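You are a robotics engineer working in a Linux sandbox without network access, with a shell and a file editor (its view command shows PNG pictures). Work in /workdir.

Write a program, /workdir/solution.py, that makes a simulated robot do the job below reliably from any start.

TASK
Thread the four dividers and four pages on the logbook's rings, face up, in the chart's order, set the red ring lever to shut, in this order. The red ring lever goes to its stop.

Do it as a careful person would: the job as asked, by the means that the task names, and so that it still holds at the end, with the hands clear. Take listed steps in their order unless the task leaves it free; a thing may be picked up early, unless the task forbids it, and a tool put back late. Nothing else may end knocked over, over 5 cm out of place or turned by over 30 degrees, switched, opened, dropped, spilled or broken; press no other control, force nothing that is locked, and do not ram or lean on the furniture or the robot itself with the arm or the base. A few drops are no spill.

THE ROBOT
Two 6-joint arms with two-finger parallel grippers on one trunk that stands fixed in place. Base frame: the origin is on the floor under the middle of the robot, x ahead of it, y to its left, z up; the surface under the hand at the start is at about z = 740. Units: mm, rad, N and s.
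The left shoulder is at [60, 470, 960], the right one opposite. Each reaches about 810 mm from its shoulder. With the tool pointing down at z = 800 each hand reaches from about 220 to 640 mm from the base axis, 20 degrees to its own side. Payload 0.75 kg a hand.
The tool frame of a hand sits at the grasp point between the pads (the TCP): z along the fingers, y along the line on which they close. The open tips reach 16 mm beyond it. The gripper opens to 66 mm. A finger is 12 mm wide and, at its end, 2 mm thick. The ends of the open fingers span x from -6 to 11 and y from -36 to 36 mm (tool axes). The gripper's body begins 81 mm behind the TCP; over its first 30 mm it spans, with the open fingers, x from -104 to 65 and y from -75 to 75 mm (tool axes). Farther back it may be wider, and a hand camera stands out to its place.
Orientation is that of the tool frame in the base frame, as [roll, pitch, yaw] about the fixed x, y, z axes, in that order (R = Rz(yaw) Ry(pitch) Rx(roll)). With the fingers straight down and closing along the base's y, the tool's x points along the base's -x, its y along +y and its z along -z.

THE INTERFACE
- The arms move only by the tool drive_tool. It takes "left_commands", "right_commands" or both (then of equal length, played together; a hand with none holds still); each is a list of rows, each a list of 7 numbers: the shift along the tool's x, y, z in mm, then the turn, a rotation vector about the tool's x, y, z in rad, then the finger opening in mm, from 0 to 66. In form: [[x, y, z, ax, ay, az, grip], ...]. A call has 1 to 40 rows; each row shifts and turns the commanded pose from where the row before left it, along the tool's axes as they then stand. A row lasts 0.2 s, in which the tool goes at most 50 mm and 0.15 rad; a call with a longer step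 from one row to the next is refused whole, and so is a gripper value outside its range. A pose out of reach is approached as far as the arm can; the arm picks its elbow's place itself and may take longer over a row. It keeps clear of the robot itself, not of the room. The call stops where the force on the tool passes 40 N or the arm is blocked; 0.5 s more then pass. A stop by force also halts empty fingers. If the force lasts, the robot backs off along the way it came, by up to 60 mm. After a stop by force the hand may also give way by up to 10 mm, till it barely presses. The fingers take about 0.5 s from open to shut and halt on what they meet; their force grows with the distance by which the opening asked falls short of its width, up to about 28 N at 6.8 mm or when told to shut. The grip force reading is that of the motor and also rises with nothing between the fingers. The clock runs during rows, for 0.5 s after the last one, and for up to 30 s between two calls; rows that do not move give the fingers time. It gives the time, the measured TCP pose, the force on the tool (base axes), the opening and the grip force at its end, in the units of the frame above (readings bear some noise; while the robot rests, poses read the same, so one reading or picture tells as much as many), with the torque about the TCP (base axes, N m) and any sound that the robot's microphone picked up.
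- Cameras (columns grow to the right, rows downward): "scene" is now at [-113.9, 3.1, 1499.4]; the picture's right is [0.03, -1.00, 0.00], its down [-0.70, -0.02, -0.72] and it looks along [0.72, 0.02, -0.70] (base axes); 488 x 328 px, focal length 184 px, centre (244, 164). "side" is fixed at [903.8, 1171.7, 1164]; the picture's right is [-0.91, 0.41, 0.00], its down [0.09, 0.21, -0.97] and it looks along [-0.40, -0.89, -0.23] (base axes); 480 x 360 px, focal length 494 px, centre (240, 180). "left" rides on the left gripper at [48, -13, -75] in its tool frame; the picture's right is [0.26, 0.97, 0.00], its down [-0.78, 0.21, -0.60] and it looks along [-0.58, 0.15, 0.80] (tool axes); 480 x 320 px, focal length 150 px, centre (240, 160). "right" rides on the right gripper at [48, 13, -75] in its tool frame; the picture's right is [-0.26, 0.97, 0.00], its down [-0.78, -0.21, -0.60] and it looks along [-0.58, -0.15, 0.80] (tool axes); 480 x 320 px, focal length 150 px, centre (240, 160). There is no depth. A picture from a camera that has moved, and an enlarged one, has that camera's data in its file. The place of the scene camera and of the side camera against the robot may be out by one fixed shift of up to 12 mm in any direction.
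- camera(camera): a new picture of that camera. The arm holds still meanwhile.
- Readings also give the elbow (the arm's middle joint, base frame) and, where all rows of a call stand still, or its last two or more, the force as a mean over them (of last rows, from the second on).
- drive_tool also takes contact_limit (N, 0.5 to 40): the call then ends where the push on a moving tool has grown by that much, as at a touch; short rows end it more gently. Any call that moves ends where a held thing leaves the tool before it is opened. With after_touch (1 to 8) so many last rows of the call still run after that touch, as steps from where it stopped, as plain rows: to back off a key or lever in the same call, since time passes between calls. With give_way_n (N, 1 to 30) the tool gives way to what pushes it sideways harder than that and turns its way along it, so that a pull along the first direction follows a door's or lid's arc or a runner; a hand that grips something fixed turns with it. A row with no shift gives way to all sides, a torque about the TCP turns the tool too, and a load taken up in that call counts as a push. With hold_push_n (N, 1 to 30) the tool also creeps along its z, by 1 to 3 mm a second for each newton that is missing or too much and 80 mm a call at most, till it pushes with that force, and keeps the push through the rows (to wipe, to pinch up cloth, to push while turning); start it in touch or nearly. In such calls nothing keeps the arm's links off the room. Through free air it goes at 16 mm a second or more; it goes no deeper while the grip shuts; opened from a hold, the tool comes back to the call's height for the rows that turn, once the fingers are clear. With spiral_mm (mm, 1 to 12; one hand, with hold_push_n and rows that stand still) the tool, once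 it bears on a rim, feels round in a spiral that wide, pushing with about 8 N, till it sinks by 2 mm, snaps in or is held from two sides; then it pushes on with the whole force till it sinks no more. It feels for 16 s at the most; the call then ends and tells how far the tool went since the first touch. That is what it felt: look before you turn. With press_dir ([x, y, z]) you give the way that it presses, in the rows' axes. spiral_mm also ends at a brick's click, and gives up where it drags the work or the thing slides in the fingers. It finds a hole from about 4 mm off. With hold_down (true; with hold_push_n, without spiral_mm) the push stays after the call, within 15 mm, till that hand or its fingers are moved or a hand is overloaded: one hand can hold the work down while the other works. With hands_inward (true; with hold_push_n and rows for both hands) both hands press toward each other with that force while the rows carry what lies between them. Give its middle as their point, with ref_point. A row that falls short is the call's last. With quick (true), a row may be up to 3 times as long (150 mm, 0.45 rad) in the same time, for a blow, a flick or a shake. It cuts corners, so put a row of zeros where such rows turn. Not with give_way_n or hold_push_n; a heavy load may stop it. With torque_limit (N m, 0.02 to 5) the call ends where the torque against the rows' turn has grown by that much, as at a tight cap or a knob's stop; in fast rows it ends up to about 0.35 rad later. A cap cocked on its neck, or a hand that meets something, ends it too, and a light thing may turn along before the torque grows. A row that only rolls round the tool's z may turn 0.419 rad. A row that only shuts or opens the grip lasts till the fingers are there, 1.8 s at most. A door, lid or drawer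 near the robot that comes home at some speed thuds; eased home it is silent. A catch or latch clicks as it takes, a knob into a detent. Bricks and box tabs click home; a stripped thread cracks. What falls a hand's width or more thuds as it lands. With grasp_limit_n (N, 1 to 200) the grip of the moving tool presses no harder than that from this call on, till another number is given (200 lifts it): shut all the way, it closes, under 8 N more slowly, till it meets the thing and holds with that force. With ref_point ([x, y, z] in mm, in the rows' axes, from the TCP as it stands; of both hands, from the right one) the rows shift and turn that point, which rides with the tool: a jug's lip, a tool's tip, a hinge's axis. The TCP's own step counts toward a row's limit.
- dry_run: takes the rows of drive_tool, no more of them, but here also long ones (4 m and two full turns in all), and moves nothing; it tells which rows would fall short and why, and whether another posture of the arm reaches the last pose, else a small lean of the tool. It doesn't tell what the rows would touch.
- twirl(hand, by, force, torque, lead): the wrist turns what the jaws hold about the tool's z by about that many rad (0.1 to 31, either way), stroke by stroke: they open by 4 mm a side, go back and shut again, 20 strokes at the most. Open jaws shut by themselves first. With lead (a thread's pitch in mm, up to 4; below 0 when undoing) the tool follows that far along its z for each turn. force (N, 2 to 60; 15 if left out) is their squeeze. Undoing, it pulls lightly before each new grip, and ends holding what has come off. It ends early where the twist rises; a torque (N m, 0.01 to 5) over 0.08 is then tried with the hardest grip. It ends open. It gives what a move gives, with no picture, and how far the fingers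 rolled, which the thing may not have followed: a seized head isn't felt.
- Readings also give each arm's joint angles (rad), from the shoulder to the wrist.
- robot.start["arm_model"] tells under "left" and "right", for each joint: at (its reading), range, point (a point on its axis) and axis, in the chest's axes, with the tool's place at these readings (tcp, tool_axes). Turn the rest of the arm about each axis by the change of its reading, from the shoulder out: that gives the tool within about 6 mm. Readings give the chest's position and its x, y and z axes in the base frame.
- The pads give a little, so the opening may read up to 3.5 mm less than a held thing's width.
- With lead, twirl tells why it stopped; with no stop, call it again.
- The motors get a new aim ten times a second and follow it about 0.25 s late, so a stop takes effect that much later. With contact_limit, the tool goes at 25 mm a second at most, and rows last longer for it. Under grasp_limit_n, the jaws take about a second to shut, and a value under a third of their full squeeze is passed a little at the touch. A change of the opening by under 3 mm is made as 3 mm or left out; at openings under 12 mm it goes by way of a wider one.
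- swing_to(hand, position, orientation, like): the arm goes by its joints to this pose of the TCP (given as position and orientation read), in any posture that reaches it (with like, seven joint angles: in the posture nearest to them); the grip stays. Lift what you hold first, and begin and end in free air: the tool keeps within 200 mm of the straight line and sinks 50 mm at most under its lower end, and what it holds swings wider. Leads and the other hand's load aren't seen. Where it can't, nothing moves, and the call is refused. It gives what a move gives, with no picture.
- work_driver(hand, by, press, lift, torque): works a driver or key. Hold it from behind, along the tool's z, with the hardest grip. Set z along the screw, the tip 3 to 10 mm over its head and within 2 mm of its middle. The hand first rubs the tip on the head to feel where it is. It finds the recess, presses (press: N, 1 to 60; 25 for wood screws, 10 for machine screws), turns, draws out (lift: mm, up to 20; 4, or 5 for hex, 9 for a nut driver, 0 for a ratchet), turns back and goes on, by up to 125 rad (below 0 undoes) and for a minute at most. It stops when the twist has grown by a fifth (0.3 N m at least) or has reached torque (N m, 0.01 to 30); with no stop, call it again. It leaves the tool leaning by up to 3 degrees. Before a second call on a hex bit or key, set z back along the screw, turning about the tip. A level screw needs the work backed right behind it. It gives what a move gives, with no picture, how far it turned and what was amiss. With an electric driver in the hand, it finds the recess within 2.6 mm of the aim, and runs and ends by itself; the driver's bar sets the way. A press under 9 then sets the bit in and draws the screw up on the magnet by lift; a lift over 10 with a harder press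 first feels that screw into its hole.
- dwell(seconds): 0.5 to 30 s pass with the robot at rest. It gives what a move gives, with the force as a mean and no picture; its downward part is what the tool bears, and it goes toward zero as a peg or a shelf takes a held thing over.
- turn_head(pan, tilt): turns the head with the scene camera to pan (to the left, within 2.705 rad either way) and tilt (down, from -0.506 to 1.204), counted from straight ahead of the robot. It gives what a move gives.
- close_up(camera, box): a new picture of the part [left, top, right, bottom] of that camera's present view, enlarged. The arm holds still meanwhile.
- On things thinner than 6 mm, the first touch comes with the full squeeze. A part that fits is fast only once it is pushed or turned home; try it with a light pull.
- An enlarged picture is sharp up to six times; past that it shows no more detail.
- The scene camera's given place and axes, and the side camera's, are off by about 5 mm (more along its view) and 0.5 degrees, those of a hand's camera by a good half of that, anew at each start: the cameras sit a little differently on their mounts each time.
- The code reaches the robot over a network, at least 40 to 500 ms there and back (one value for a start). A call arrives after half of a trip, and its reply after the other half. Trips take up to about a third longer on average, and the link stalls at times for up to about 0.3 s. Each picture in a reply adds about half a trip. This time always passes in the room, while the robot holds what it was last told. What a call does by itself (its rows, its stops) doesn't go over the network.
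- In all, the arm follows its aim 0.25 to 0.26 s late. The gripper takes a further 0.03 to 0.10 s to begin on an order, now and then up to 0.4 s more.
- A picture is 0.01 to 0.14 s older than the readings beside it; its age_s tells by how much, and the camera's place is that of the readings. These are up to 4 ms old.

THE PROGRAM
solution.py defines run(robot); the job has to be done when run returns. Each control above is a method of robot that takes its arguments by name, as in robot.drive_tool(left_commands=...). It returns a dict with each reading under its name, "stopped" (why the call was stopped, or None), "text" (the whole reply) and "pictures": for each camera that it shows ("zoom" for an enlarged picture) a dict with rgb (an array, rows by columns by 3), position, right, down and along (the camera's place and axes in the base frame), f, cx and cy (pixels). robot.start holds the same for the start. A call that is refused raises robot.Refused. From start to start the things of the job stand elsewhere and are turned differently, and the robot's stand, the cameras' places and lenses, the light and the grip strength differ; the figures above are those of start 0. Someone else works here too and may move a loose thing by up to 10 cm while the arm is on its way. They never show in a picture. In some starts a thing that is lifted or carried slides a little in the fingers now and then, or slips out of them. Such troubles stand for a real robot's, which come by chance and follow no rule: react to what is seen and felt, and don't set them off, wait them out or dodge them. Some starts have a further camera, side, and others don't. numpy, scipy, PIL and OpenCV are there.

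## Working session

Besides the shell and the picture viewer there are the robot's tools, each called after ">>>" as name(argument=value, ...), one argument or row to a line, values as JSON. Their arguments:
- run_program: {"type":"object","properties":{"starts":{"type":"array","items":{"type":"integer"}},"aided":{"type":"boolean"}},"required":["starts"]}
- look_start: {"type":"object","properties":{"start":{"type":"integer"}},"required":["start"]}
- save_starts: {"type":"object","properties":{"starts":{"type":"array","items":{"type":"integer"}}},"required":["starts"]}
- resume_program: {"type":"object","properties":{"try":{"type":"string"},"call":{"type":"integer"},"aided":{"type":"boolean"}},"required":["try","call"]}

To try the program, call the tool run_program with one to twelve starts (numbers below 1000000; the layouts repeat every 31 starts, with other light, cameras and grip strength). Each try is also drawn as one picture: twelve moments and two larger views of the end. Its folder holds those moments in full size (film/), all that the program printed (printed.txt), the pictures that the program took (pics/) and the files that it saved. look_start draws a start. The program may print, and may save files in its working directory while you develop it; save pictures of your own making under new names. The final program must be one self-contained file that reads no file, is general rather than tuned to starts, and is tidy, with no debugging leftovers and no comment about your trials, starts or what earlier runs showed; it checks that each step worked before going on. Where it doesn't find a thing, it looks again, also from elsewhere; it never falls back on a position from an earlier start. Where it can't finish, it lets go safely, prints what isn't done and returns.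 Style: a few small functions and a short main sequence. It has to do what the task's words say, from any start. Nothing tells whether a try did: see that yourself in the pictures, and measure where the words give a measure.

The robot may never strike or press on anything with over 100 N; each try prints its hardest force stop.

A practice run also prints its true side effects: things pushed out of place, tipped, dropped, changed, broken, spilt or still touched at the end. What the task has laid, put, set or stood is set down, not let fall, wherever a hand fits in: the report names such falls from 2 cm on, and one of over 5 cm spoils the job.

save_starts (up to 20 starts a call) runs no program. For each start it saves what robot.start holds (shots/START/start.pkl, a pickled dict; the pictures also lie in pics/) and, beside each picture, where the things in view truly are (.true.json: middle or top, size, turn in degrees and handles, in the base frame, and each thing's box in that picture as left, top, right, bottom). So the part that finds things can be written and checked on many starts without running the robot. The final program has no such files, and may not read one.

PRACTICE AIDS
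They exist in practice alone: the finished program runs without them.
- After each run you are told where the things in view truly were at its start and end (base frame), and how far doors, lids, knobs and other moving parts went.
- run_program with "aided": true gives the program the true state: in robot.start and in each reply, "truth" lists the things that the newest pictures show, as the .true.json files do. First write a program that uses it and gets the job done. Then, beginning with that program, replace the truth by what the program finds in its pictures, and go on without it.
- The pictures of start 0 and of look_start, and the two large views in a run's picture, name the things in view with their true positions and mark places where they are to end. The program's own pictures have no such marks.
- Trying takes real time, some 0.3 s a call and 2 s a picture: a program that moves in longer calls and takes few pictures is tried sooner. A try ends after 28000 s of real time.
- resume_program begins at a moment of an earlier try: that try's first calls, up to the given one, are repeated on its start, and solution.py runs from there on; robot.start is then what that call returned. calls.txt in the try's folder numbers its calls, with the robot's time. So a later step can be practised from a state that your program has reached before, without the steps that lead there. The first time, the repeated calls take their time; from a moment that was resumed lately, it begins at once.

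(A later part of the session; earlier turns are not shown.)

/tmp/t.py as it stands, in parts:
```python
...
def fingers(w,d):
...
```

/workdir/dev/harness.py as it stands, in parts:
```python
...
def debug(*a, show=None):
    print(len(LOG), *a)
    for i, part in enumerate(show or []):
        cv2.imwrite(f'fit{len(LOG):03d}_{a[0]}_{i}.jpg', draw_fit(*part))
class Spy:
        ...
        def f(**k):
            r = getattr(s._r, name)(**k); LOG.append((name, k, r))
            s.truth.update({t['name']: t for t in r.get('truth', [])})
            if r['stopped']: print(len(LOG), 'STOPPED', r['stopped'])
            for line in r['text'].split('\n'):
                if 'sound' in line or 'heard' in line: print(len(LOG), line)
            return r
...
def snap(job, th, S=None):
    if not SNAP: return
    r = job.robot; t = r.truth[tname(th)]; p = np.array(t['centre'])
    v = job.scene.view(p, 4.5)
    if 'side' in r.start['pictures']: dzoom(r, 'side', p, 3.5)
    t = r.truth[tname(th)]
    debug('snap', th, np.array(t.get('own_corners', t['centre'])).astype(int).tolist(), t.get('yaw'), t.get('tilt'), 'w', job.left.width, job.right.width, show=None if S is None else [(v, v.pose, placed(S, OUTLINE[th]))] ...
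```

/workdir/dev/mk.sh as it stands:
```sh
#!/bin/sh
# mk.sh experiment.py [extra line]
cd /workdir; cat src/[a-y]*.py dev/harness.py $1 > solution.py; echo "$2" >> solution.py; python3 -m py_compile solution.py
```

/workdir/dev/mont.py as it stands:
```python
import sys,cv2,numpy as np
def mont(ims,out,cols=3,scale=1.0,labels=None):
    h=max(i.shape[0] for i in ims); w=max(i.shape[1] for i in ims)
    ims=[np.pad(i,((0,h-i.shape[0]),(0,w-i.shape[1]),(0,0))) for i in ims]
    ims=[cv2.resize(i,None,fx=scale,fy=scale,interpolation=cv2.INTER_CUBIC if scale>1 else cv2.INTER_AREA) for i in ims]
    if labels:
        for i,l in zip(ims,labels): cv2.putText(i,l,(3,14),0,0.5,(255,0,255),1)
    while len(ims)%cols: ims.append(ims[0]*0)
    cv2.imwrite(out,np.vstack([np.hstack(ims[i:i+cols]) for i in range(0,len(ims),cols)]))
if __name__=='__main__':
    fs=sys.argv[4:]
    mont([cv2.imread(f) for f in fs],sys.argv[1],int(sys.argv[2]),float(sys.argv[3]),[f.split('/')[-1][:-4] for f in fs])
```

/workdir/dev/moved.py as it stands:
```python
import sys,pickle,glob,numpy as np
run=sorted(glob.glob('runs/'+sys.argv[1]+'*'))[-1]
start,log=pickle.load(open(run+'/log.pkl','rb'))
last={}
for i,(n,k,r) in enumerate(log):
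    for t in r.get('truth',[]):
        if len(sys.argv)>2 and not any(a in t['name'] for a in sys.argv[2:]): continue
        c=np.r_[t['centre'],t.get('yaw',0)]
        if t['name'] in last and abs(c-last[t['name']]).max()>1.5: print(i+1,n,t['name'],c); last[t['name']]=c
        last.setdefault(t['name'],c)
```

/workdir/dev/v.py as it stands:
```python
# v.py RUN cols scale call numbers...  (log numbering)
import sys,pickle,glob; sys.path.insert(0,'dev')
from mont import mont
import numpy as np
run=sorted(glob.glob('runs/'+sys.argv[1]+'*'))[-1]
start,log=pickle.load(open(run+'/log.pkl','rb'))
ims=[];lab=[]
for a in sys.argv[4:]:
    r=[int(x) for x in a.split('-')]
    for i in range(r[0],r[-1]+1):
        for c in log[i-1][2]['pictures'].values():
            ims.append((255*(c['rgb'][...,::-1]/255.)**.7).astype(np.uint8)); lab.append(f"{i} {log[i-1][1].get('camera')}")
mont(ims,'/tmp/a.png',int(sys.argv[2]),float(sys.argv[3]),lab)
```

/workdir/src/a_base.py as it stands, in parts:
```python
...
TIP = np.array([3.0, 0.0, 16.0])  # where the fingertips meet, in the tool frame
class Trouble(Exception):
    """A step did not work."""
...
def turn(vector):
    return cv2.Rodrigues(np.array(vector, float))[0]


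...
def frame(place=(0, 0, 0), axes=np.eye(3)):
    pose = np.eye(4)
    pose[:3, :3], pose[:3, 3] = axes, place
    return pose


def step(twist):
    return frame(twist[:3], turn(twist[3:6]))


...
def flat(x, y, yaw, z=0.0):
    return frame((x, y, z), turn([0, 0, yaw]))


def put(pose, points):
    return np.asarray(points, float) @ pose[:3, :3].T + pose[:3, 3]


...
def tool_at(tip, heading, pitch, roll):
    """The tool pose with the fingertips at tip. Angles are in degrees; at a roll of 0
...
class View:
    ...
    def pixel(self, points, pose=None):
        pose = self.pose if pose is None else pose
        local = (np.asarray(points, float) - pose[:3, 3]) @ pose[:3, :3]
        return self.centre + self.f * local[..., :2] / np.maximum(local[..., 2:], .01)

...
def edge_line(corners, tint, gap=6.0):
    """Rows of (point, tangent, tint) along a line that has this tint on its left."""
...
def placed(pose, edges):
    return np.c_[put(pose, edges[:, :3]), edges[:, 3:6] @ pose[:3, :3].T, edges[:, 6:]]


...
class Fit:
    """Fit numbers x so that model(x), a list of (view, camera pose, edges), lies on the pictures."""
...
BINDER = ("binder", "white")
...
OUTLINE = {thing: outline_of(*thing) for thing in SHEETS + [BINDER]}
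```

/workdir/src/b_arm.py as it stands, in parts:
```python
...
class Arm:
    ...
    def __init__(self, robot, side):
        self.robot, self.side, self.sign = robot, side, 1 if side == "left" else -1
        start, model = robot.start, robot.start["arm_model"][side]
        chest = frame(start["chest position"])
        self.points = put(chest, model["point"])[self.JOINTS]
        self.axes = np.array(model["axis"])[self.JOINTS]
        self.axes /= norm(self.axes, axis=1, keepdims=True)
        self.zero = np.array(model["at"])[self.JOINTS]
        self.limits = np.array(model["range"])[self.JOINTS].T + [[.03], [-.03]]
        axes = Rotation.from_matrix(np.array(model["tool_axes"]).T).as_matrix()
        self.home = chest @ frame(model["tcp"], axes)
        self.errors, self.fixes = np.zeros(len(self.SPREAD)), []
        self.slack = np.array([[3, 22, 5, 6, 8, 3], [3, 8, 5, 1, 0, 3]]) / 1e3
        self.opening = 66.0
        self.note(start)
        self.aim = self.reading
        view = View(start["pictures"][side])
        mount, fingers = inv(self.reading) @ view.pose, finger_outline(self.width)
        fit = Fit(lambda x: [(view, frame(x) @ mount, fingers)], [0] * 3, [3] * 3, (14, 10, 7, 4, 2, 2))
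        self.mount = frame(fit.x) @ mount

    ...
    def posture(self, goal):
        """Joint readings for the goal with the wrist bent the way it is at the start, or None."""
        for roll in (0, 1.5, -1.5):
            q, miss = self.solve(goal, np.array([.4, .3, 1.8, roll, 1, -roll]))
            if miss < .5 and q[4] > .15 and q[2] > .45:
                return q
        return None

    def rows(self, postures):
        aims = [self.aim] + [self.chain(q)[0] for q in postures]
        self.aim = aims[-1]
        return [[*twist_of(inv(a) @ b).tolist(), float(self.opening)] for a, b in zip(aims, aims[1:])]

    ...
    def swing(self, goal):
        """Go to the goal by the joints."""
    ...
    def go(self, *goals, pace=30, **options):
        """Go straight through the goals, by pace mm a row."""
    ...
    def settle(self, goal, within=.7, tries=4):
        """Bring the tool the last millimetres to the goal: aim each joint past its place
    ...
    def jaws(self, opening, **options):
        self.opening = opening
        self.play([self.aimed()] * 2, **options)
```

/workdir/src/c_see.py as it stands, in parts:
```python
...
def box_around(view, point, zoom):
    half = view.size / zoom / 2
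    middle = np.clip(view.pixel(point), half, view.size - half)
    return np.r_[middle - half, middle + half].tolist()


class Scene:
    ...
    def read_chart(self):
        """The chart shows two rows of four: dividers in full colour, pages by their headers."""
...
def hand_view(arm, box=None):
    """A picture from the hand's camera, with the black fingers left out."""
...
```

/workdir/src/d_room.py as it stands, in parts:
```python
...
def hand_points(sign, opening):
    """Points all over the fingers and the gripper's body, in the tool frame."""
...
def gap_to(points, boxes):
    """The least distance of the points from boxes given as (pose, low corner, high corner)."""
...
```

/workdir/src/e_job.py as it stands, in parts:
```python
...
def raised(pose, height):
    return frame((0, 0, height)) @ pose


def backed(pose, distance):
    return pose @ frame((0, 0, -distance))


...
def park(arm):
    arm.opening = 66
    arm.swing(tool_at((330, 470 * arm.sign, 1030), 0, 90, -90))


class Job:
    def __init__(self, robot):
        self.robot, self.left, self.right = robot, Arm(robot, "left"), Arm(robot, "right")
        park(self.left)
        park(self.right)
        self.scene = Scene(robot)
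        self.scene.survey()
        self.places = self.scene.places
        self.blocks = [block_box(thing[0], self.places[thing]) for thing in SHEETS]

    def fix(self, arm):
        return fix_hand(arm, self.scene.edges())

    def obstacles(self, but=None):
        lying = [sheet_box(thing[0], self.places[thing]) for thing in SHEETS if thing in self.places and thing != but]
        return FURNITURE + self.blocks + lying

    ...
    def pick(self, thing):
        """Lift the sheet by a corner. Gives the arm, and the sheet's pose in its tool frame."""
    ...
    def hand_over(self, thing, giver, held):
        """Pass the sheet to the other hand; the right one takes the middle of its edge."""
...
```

View /tmp/a.png

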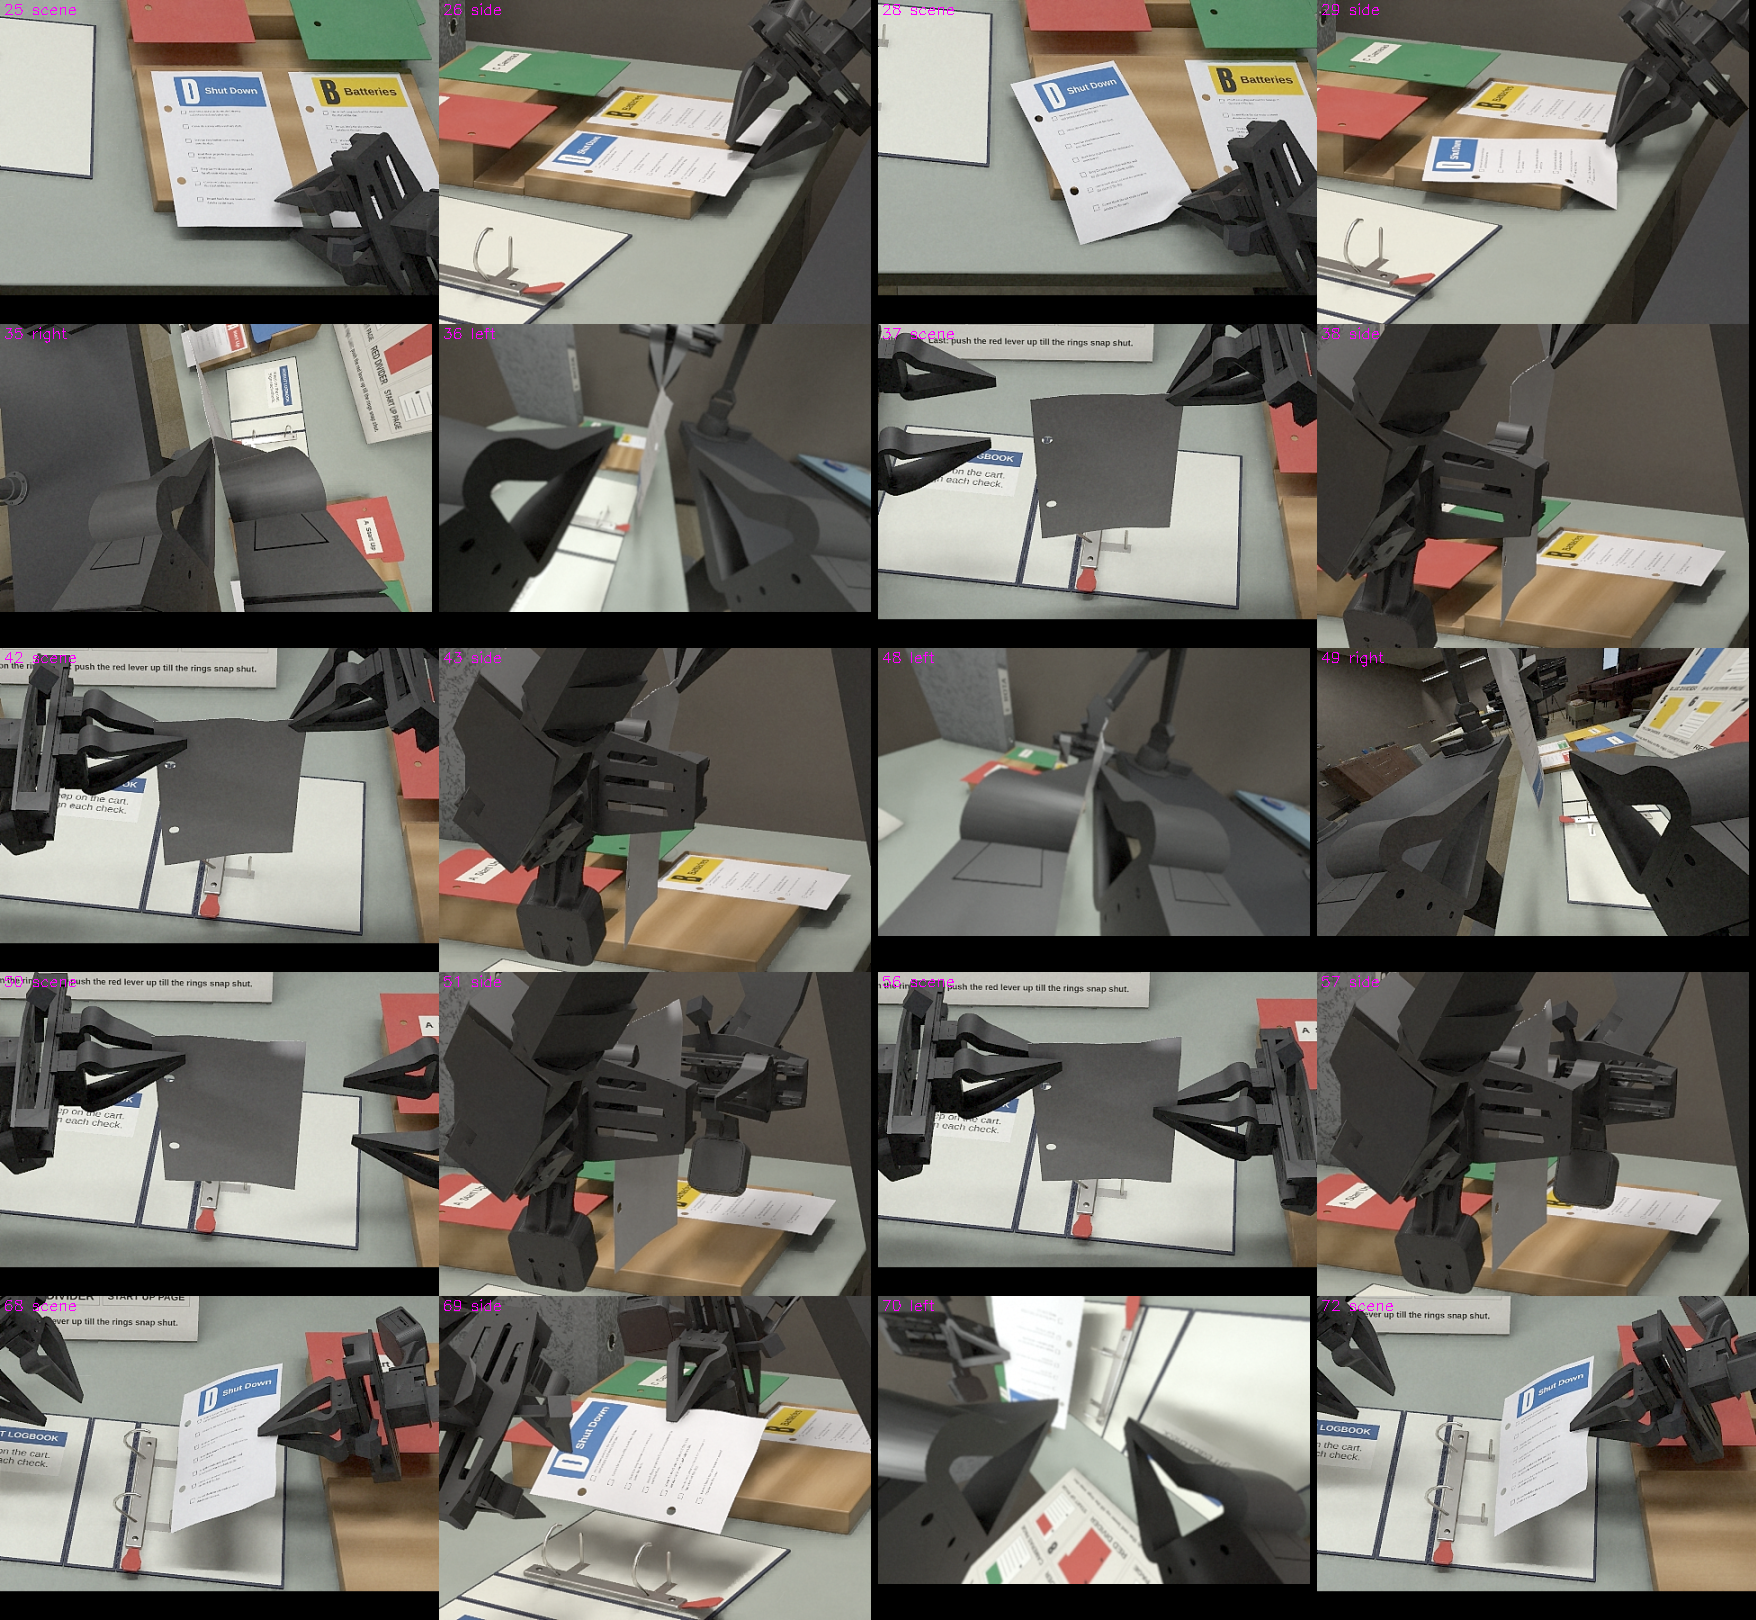

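```bash
cd /workdir && cat >> src/e_job.py <<'E'

    def flattest(self, poses_at, opening, pitches=range(10, 75, 3)):
        """The right hand's poses for the least pitch at which all of them are clear and in reach."""
        points, boxes = np.concatenate(hand_points(self.right.sign, opening)), self.obstacles()
        for pitch in pitches:
            poses = poses_at(pitch)
            if all(gap_to(put(pose, points), boxes) > 6 and self.right.posture(pose) is not None for pose in poses):
                debug("pitch", pitch)
                return poses
        raise Trouble("there is no room for the hand beside the binder")

    def watch_posts(self):
        """Put the left hand's camera where it sees the posts from the side, past its own fingers."""
        binder = self.places[BINDER]
        for distance, slope, heading in ((190, 45, 0), (200, 38, 15), (230, 33, 20), (270, 30, 25), (330, 28, 25)):
            eye = POSTS.mean(0) + distance * np.array([0, np.cos(np.radians(slope)), np.sin(np.radians(slope))])
            pose = binder @ tool_at(eye, heading - 90, slope + 20, -90) @ frame(TIP - self.left.mount[:3, 3])
            if self.left.posture(pose) is not None:
                self.left.opening = 66
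                self.left.swing(pose)
                return self.fix(self.left)
        raise Trouble("the left hand cannot get a view of the posts")

    def thread(self, thing, held):
        arm = self.right
        droop = frame((0, -85, 0), turn([-.28 * (thing[0] == "page"), 0, 0])) @ frame((0, 85, 0))
        sheet = HeldSheet(thing, held @ droop)
        middle = frame(-sheet.held[:3, 3])
        low, = self.flattest(lambda pitch: [
            self.places[BINDER] @ tool_at((0, 0, 14), 90, pitch, 0) @ frame(TIP) @ middle], 0)
        arm.swing(raised(backed(low, 60), 90))
        self.watch_posts()
        arm.go(raised(low, 55))
        self.fix(arm)
        for _ in range(14):
            holes = sheet.find_holes(self.scene, arm, self.left)
            off = put(inv(self.places[BINDER]), holes) - POSTS
            aside, height = norm(off[:, :2], axis=1).max(), off[:, 2].max()
            debug("holes", off.ravel())
            if height < -5 and aside < 3.8:
                return
            if height < 10 and aside < 1.6:
                arm.go(self.aligned(holes, -11), pace=3)
            else:
                goal = self.aligned(holes, 5)
                if norm(goal[:3, 3] - arm.pose[:3, 3]) > 8:
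                    arm.go(self.aligned(holes, max(5, height)), goal, pace=10)
                arm.settle(goal, .8, 3)
        raise Trouble("its holes do not go onto the posts")

    def aligned(self, holes, height):
        """The right hand's pose that brings these holes so high above the tips of the posts."""
        posts = put(self.places[BINDER], POSTS + (0, 0, height))
        swivel = Rotation.align_vectors(np.diff(posts, axis=0), np.diff(holes, axis=0))[0].as_matrix()
        return frame(posts.mean(0), swivel) @ frame(-holes.mean(0)) @ self.right.pose

    def lay_down(self, thing):
        """Let the threaded sheet's free edge down on the lower finger, and draw that out."""
        binder, pile = self.places[BINDER], self.pile
        poses = self.flattest(lambda pitch: [binder @ tool_at((0, y, pile + 7), 90, pitch, 0) @ frame((0, 17, 0))
                                             for y in (-88, -114)], 34)
        self.right.jaws(34)
        snap(self, thing)
        self.right.go(*poses, pace=8)
        self.right.go(raised(backed(poses[-1], 30), 100))
E
python3 - <<'E'
s=open('/workdir/src/e_job.py').read()
s=s.replace("        self.places = self.scene.places\n","        self.places, self.pile = self.scene.places, 0\n")
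open('/workdir/src/e_job.py','w').write(s)
E
cat >> src/a_base.py <<'E'
HOLES = np.array([(-40.0, 0, 0), (40.0, 0, 0)])
POSTS = HOLES + (0, 0, 30)  # their tips
E
cat >> src/c_see.py <<'E'


class HeldSheet:
    """A sheet in the right hand, followed by the scene camera and the left hand's camera."""

    def __init__(self, thing, held):
        self.thing, self.held, self.bend = thing, held, np.zeros(4)
        round_ = np.linspace(0, -2 * np.pi, 17)
        self.hole = edge_line(4 * np.c_[np.cos(round_), np.sin(round_)], "white" if thing[0] == "page" else thing[1])

    @staticmethod
    def bent(rows, bend):
        u, v = rows[:, 0] / 85, (rows[:, 1] + 44) / 54
        return rows + np.outer(np.c_[u * u, u * v, v * v, u * u * v] @ bend, np.arange(rows.shape[1]) == 2)

    def find_holes(self, scene, arm, watcher):
        """Where the two holes are. The binder's place is brought up to date as well."""
        binder, pose = scene.places[BINDER], arm.pose @ self.held
        watcher.whole.pose = watcher.pose @ watcher.mount
        views = [scene.view(put(binder, (10, 0, 30)), 6),
                 hand_view(watcher, box_around(watcher.whole, put(binder, (0, 0, 30)), 2))]
        hidden = [cv2.convexHull(view.pixel(put(pose, OUTLINE[self.thing][:, :3])).astype(np.float32)) for view in views]
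        rims = [OUTLINE[BINDER][[cv2.pointPolygonTest(hull, tuple(at), True) < -8
                                 for at in view.pixel(put(binder, OUTLINE[BINDER][:, :3]))]]
                for view, hull in zip(views, hidden)]
        fit = Fit(lambda x: [(view, view.pose @ step(x[3:] * k), placed(binder @ flat(*x[:3]), rim))
                             for k, (view, rim) in enumerate(zip(views, rims))],
                  [0] * 9, [5, 5, .05] + [1] * 3 + [.005] * 3, (7, 4, 2, 2))
        scene.places[BINDER], views[1].pose = binder @ flat(*fit.x[:3]), views[1].pose @ step(fit.x[3:])
        f0 = fit
        give = 4 if self.thing[0] == "page" else .01
        fit = Fit(lambda x: [(view, view.pose, placed(pose @ step(x), self.bent(OUTLINE[self.thing], x[6:]))) for view in views],
                  np.r_[np.zeros(6), self.bend], [6] * 3 + [.08] * 3 + [give] * 4, (20, 14, 9, 5, 3, 2))
        pose, self.bend = pose @ step(fit.x), fit.x[6:]
        self.held = inv(arm.pose) @ pose
        fits = [Fit(lambda x: [(view, view.pose, placed(pose @ frame(x), self.hole)) for view in views],
                    middle, [2] * 3, (4, 3, 2)) for middle in self.bent(HOLES, self.bend)]
        debug("sheet", f0.x[:6], round(f0.share, 2), '|', fit.x * np.repeat([1, 57, 1], [3, 3, 4]), round(fit.share, 2), ([f.x for f in fits] - self.bent(HOLES, self.bend)).ravel(), [int(f.hit.sum()) for f in fits],
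              show=[(v, v.pose, np.concatenate([placed(scene.places[BINDER], rim), placed(pose, self.bent(OUTLINE[self.thing], self.bend))] + [placed(pose @ frame(f.x), self.hole) for f in fits])) for v, rim in zip(views, rims)])
        return put(pose, [fit.x for fit in fits])
E
sed -i 's/        view = View(start\["pictures"\]\[side\])/        view = self.whole = View(start["pictures"][side])/' src/b_arm.py
cat > dev/e9.py <<'E'
SNAP = False
def exp(robot):
    global SNAP
    j = Job(robot)
    for th in j.scene.read_chart()[:2]:
        SNAP = False
        arm, held = j.pick(th)
        arm, held = j.hand_over(th, arm, held)
        if arm is j.left: arm, held = j.hand_over(th, arm, held)
        SNAP = True
        j.thread(th, held); snap(j, th)
        j.lay_down(th); snap(j, th); j.pile += 2 if th[0] == 'divider' else .8
        park(j.left); park(j.right)
E
dev/mk.sh dev/e9.py
```

```text
(no output)
```

>>> run_program(
  starts=[1],
  aided=true,
)

```text
start 1: the program ran to its end; ended at 183 s after 130 calls; force stops 0; side effects: none; picture: runs/015_start1/film.png
truly, at the start (base frame, mm): blue divider middle [564.0, 289.0, 786.0], turned -91.0 degrees; shut down page middle [380.0, -254.0, 762.0], its own corners [[294.0, -204.0, 761.0], [294.0, -312.0, 762.0], [465.0, -312.0, 762.0], [465.0, -204.0, 762.0]], 100% lying open; green divider middle [547.0, -414.0, 786.0], turned -90.0 degrees; cameras page middle [380.0, 436.0, 762.0], its own corners [[295.0, 486.0, 761.0], [295.0, 378.0, 761.0], [466.0, 378.0, 762.0], [466.0, 486.0, 762.0]], 100% lying open; yellow divider middle [547.0, 438.0, 786.0], turned -87.0 degrees; batteries page middle [380.0, -388.0, 762.0], its own corners [[294.0, -338.0, 761.0], [294.0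, -446.0, 761.0], [465.0, -446.0, 762.0], [465.0, -338.0, 762.0]], 100% lying open; red divider middle [568.0, -250.0, 786.0], turned -90.0 degrees; start up page middle [380.0, 302.0, 762.0], its own corners [[295.0, 352.0, 761.0], [295.0, 244.0, 761.0], [466.0, 244.0, 762.0], [466.0, 352.0, 762.0]], 100% lying open; logbook binder middle [458.0, -73.0, 756.0], turned -97.0 degrees; red ring lever middle [380.0, 1.0, 751.0], turned to 45.0 degrees (shut 0.0, open 45.0); logbook ring bow middle [467.0, 4.0, 774.0], turned to 45.0 degrees (shut 0.0, open 45.0); logbook spine middle [470.0, 30.0, 741.0], turned to -0.0 degrees (shut 90.0, open 0.0); logbook front cover middle [482.0, 131.0, 741.0], turned to -0.0 degrees (shut 90.0, open 0.0)
truly, at the end (base frame, mm): blue divider middle [458.0, -97.0, 744.0], turned -97.0 degrees; shut down page middle [392.0, -243.0, 762.0], its own corners [[306.0, -193.0, 762.0], [307.0, -301.0, 762.0], [478.0, -301.0, 762.0], [477.0, -193.0, 762.0]], 100% lying open; green divider middle [547.0, -414.0, 786.0], turned -90.0 degrees; cameras page middle [380.0, 436.0, 762.0], its own corners [[295.0, 486.0, 761.0], [295.0, 378.0, 761.0], [466.0, 378.0, 762.0], [466.0, 486.0, 762.0]], 100% lying open; yellow divider middle [547.0, 438.0, 786.0], turned -87.0 degrees; batteries page middle [380.0, -388.0, 762.0], its own corners [[294.0, -338.0, 761.0], [294.0, -446.0, 761.0], [465.0, -446.0, 762.0], [465.0, -338.0, 762.0]], 100% lying open; red divider middle [568.0, -250.0, 786.0], turned -90.0 degrees; start up page middle [380.0, 302.0, 762.0], its own corners [[295.0, 352.0, 761.0], [295.0, 244.0, 761.0], [466.0, 244.0, 762.0], [466.0, 352.0, 762.0]], 100% lying open; logbook binder middle [457.0, -86.0, 756.0], turned -97.0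 degrees; red ring lever middle [378.0, -12.0, 751.0], turned to 45.0 degrees (shut 0.0, open 45.0)
truly, parts that move: red ring lever turns from 0 (shut) to 45 (open) degrees: 45 at the start, 45 to 45 on the way, 45 at the end; logbook ring bow turns from 0 (shut) to 45 (open) degrees: 45 at the start, 45 to 45 on the way, 45 at the end; logbook spine turns from 90 (shut) to 0 (open) degrees: -0 at the start, -0 to -0 on the way, -0 at the end; logbook front cover turns from 90 (shut) to 0 (open) degrees: -0 at the start, -0 to -0 on the way, -0 at the end; hole punch lever turns from 0 (shut) to 16 (open) degrees: -0 at the start, -0 to -0 on the way, -0 at the end
-0.1  0.7 -1.9 -0.   0.9] [15, 26]
43 holes [ 6.1  0.3 41.9  5.3  0.8 42.3]
49 sheet [-0.   0.  -0.   0.4  0.1  1.1] 0.86 | [-1.7 -1.3  1.6 -0.2  0.   0.  -0.   0.   0.  -0. ] 0.86 [ 0.2 -0.5 -0.1  0.3 -0.1 -0.4] [20, 20]
49 holes [ 0.4 -0.5  6.2  0.6 -0.5  5.3]
52 sheet [-0.  -0.  -0.   0.5 -0.   1.1] 0.85 | [ 0.6 -0.1  0.1  0.1  0.   0.  -0.   0.   0.  -0. ] 0.89 [-0.3 -0.7  0.8 -0.2 -0.5  0.8] [25, 24]
52 holes [ 1.1 -0.1 -6.5  1.3 -0.3 -6.5]
54 snap ('divider', 'blue') [459, -79, 786] -97.0 28 w 65.5 0.6
54 pitch 58
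57 snap ('divider', 'blue') [459, -81, 772] -97.0 26 w 65.5 33.6
61 snap ('divider', 'blue') [458, -97, 744] -97.0 0 w 65.5 33.6
63 grip ('page', 'blue') [ 0.  40.  44.   0.  34.   6.3 12.9]
65 fix right [-0.7  2.5 -1.5 -1.2 -0.2 -0. ] 265 303
67 fix right [-20.1  17.2  17.9  -1.2  -0.7   0.4] 124 257
76 fix right [ 16.3 -10.6  10.7  -1.6  -1.2   0.1] 304 425
77 fix left [ -3.3  -7.3 -16.4   0.6   0.8  -1.7] 199 239
86 fix left [-8.1 14.8  1.  -1.4  0.3  4. ] 85 258
87 fix right [ 1.   3.9 10.6  0.6  0.2  0.1] 347 376
92 pitch 22
95 fix left [10.1  0.  -4.6 -0.9  0.7  0.5] 272 338
97 fix right [ 2.7  5.4  2.6 -0.2  0.1 -0.4] 351 378
99 sheet [ 0.5 -1.5 -0.   0.3  0.3  1.7] 0.43 | [ 5.3 -5.6 -3.6 -4.6 -0.  -1.2 -3.  -1.1  2.5  2. ] 0.24 [0. 0. 0. 0. 0. 0.] [0, 0]
99 holes [ 1.3  0.2 48.4  1.3 -0.6 48.8]
105 sheet [-0.   0.   0.   0.3  0.5  2.2] 0.43 | [-11.3   3.2  -2.3   2.2  -2.7  -2.6  -4.3  -4.1   5.2   0.6] 0.17 [ 0.   0.   0.   1.6 -0.2  0.2] [0, 5]
105 holes [-12.7   1.6  -1.2 -11.1   0.2   2.7]
110 sheet [ 0.1 -0.1  0.   1.1 -0.6 -0.8] 0.39 | [-6.4  5.4 -2.7  7.9  5.   0.6 -2.4 -0.3  2.9 -1.3] 0.21 [ 0.   0.   0.  -1.   2.1 -0.7] [0, 7]
110 holes [-6.6  2.   0.1 -7.9  1.6 -6.1]
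116 sheet [-0.   0.  -0.   0.9 -1.1 -0.4] 0.37 | [-1.4  4.4 -9.9  4.9  9.1  4.8 -7.3 -0.5 10.2  2.6] 0.2 [ 0.   0.   0.   0.7  2.  -0.5] [0, 7]
116 holes [ -0.1  -0.    4.1  -0.7  -0.3 -10.1]
119 sheet [-0.  -0.1 -0.   1.2 -1.3  0.3] 0.36 | [  1.5  -2.4  11.2  12.    0.4  -1.8 -15.3   4.3   9.5   7.9] 0.31 [ 1.4 -1.2  0.4  1.3  1.1 -0.2] [4, 6]
119 holes [ -0.5  -0.3 -12.4  -0.6  -1.1 -10.6]
121 snap ('page', 'blue') [[306, -193, 762], [307, -301, 762], [478, -301, 762], [477, -193, 762]] None None w 66.1 0.0
121 pitch 58
124 snap ('page', 'blue') [[306, -193, 762], [307, -301, 762], [478, -301, 762], [477, -193, 762]] None None w 66.1 33.9
128 snap ('page', 'blue') [[306, -193, 762], [307, -301, 762], [478, -301, 762], [477, -193, 762]] None None w 66.1 33.9
```

```bash
cd /workdir && head -12 runs/015_start1/printed.txt; python3 dev/moved.py 015 binder 'blue div' | tail -9; python3 dev/v.py 015 3 1 53 54 56 57 60 61; cp /tmp/a.png /tmp/b.png; python3 dev/mont.py /tmp/a.png 2 .8 runs/015_start1/fit049* runs/015_start1/fit067* runs/015_start1/fit077*
```

```text
14 survey [-0.3 -5.  -8.6 -0.1  0.1 -0.1] 0.9635284139100933
15 grip ('divider', 'blue') [ 0.  30.  36.  15.  34.   6.9 13.8]
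17 fix left [ 1.1  2.2  2.8 -0.6 -0.6  3.4] 239 260
19 fix left [-0.3 -3.1 -0.9 -0.1  0.3 -0.3] 132 162
30 fix left [ 4.8 -2.2  3.7 -0.9  0.1  0.6] 266 273
31 fix right [-15.  -19.9   8.    4.9  -3.4  -0.6] 341 381
36 pitch 28
39 fix left [-1.8 -1.6  3.8 -0.4  0.1  0.3] 224 443
41 fix right [-0.7  1.1 -0.9 -0.1 -0.3 -0.5] 286 369
43 sheet [ 0.   0.   0.   0.3 -0.1  0.1] 0.87 | [ 7.9  1.3 -2.1 -0.6  0.1 -0.2  0.   0.  -0.  -0. ] 0.85 [-1.1 -0.1  0.7 -1.9 -0.   0.9] [15, 26]
43 holes [ 6.1  0.3 41.9  5.3  0.8 42.3]
49 sheet [-0.   0.  -0.   0.4  0.1  1.1] 0.86 | [-1.7 -1.3  1.6 -0.2  0.   0.  -0.   0.   0.  -0. ] 0.86 [ 0.2 -0.5 -0.1  0.3 -0.1 -0.4] [20, 20]
37 drive_tool blue divider [ 451. -132.  882.  -95.]
38 drive_tool blue divider [ 454. -133.  884.  -95.]
40 drive_tool blue divider [463. -81. 836. -96.]
44 drive_tool blue divider [458. -80. 804. -97.]
45 drive_tool blue divider [457. -80. 798. -96.]
50 drive_tool blue divider [459. -80. 786. -97.]
55 drive_tool blue divider [459. -81. 772. -97.]
58 drive_tool blue divider [458. -96. 744. -97.]
58 drive_tool logbook binder [457. -86. 756. -97.]
```

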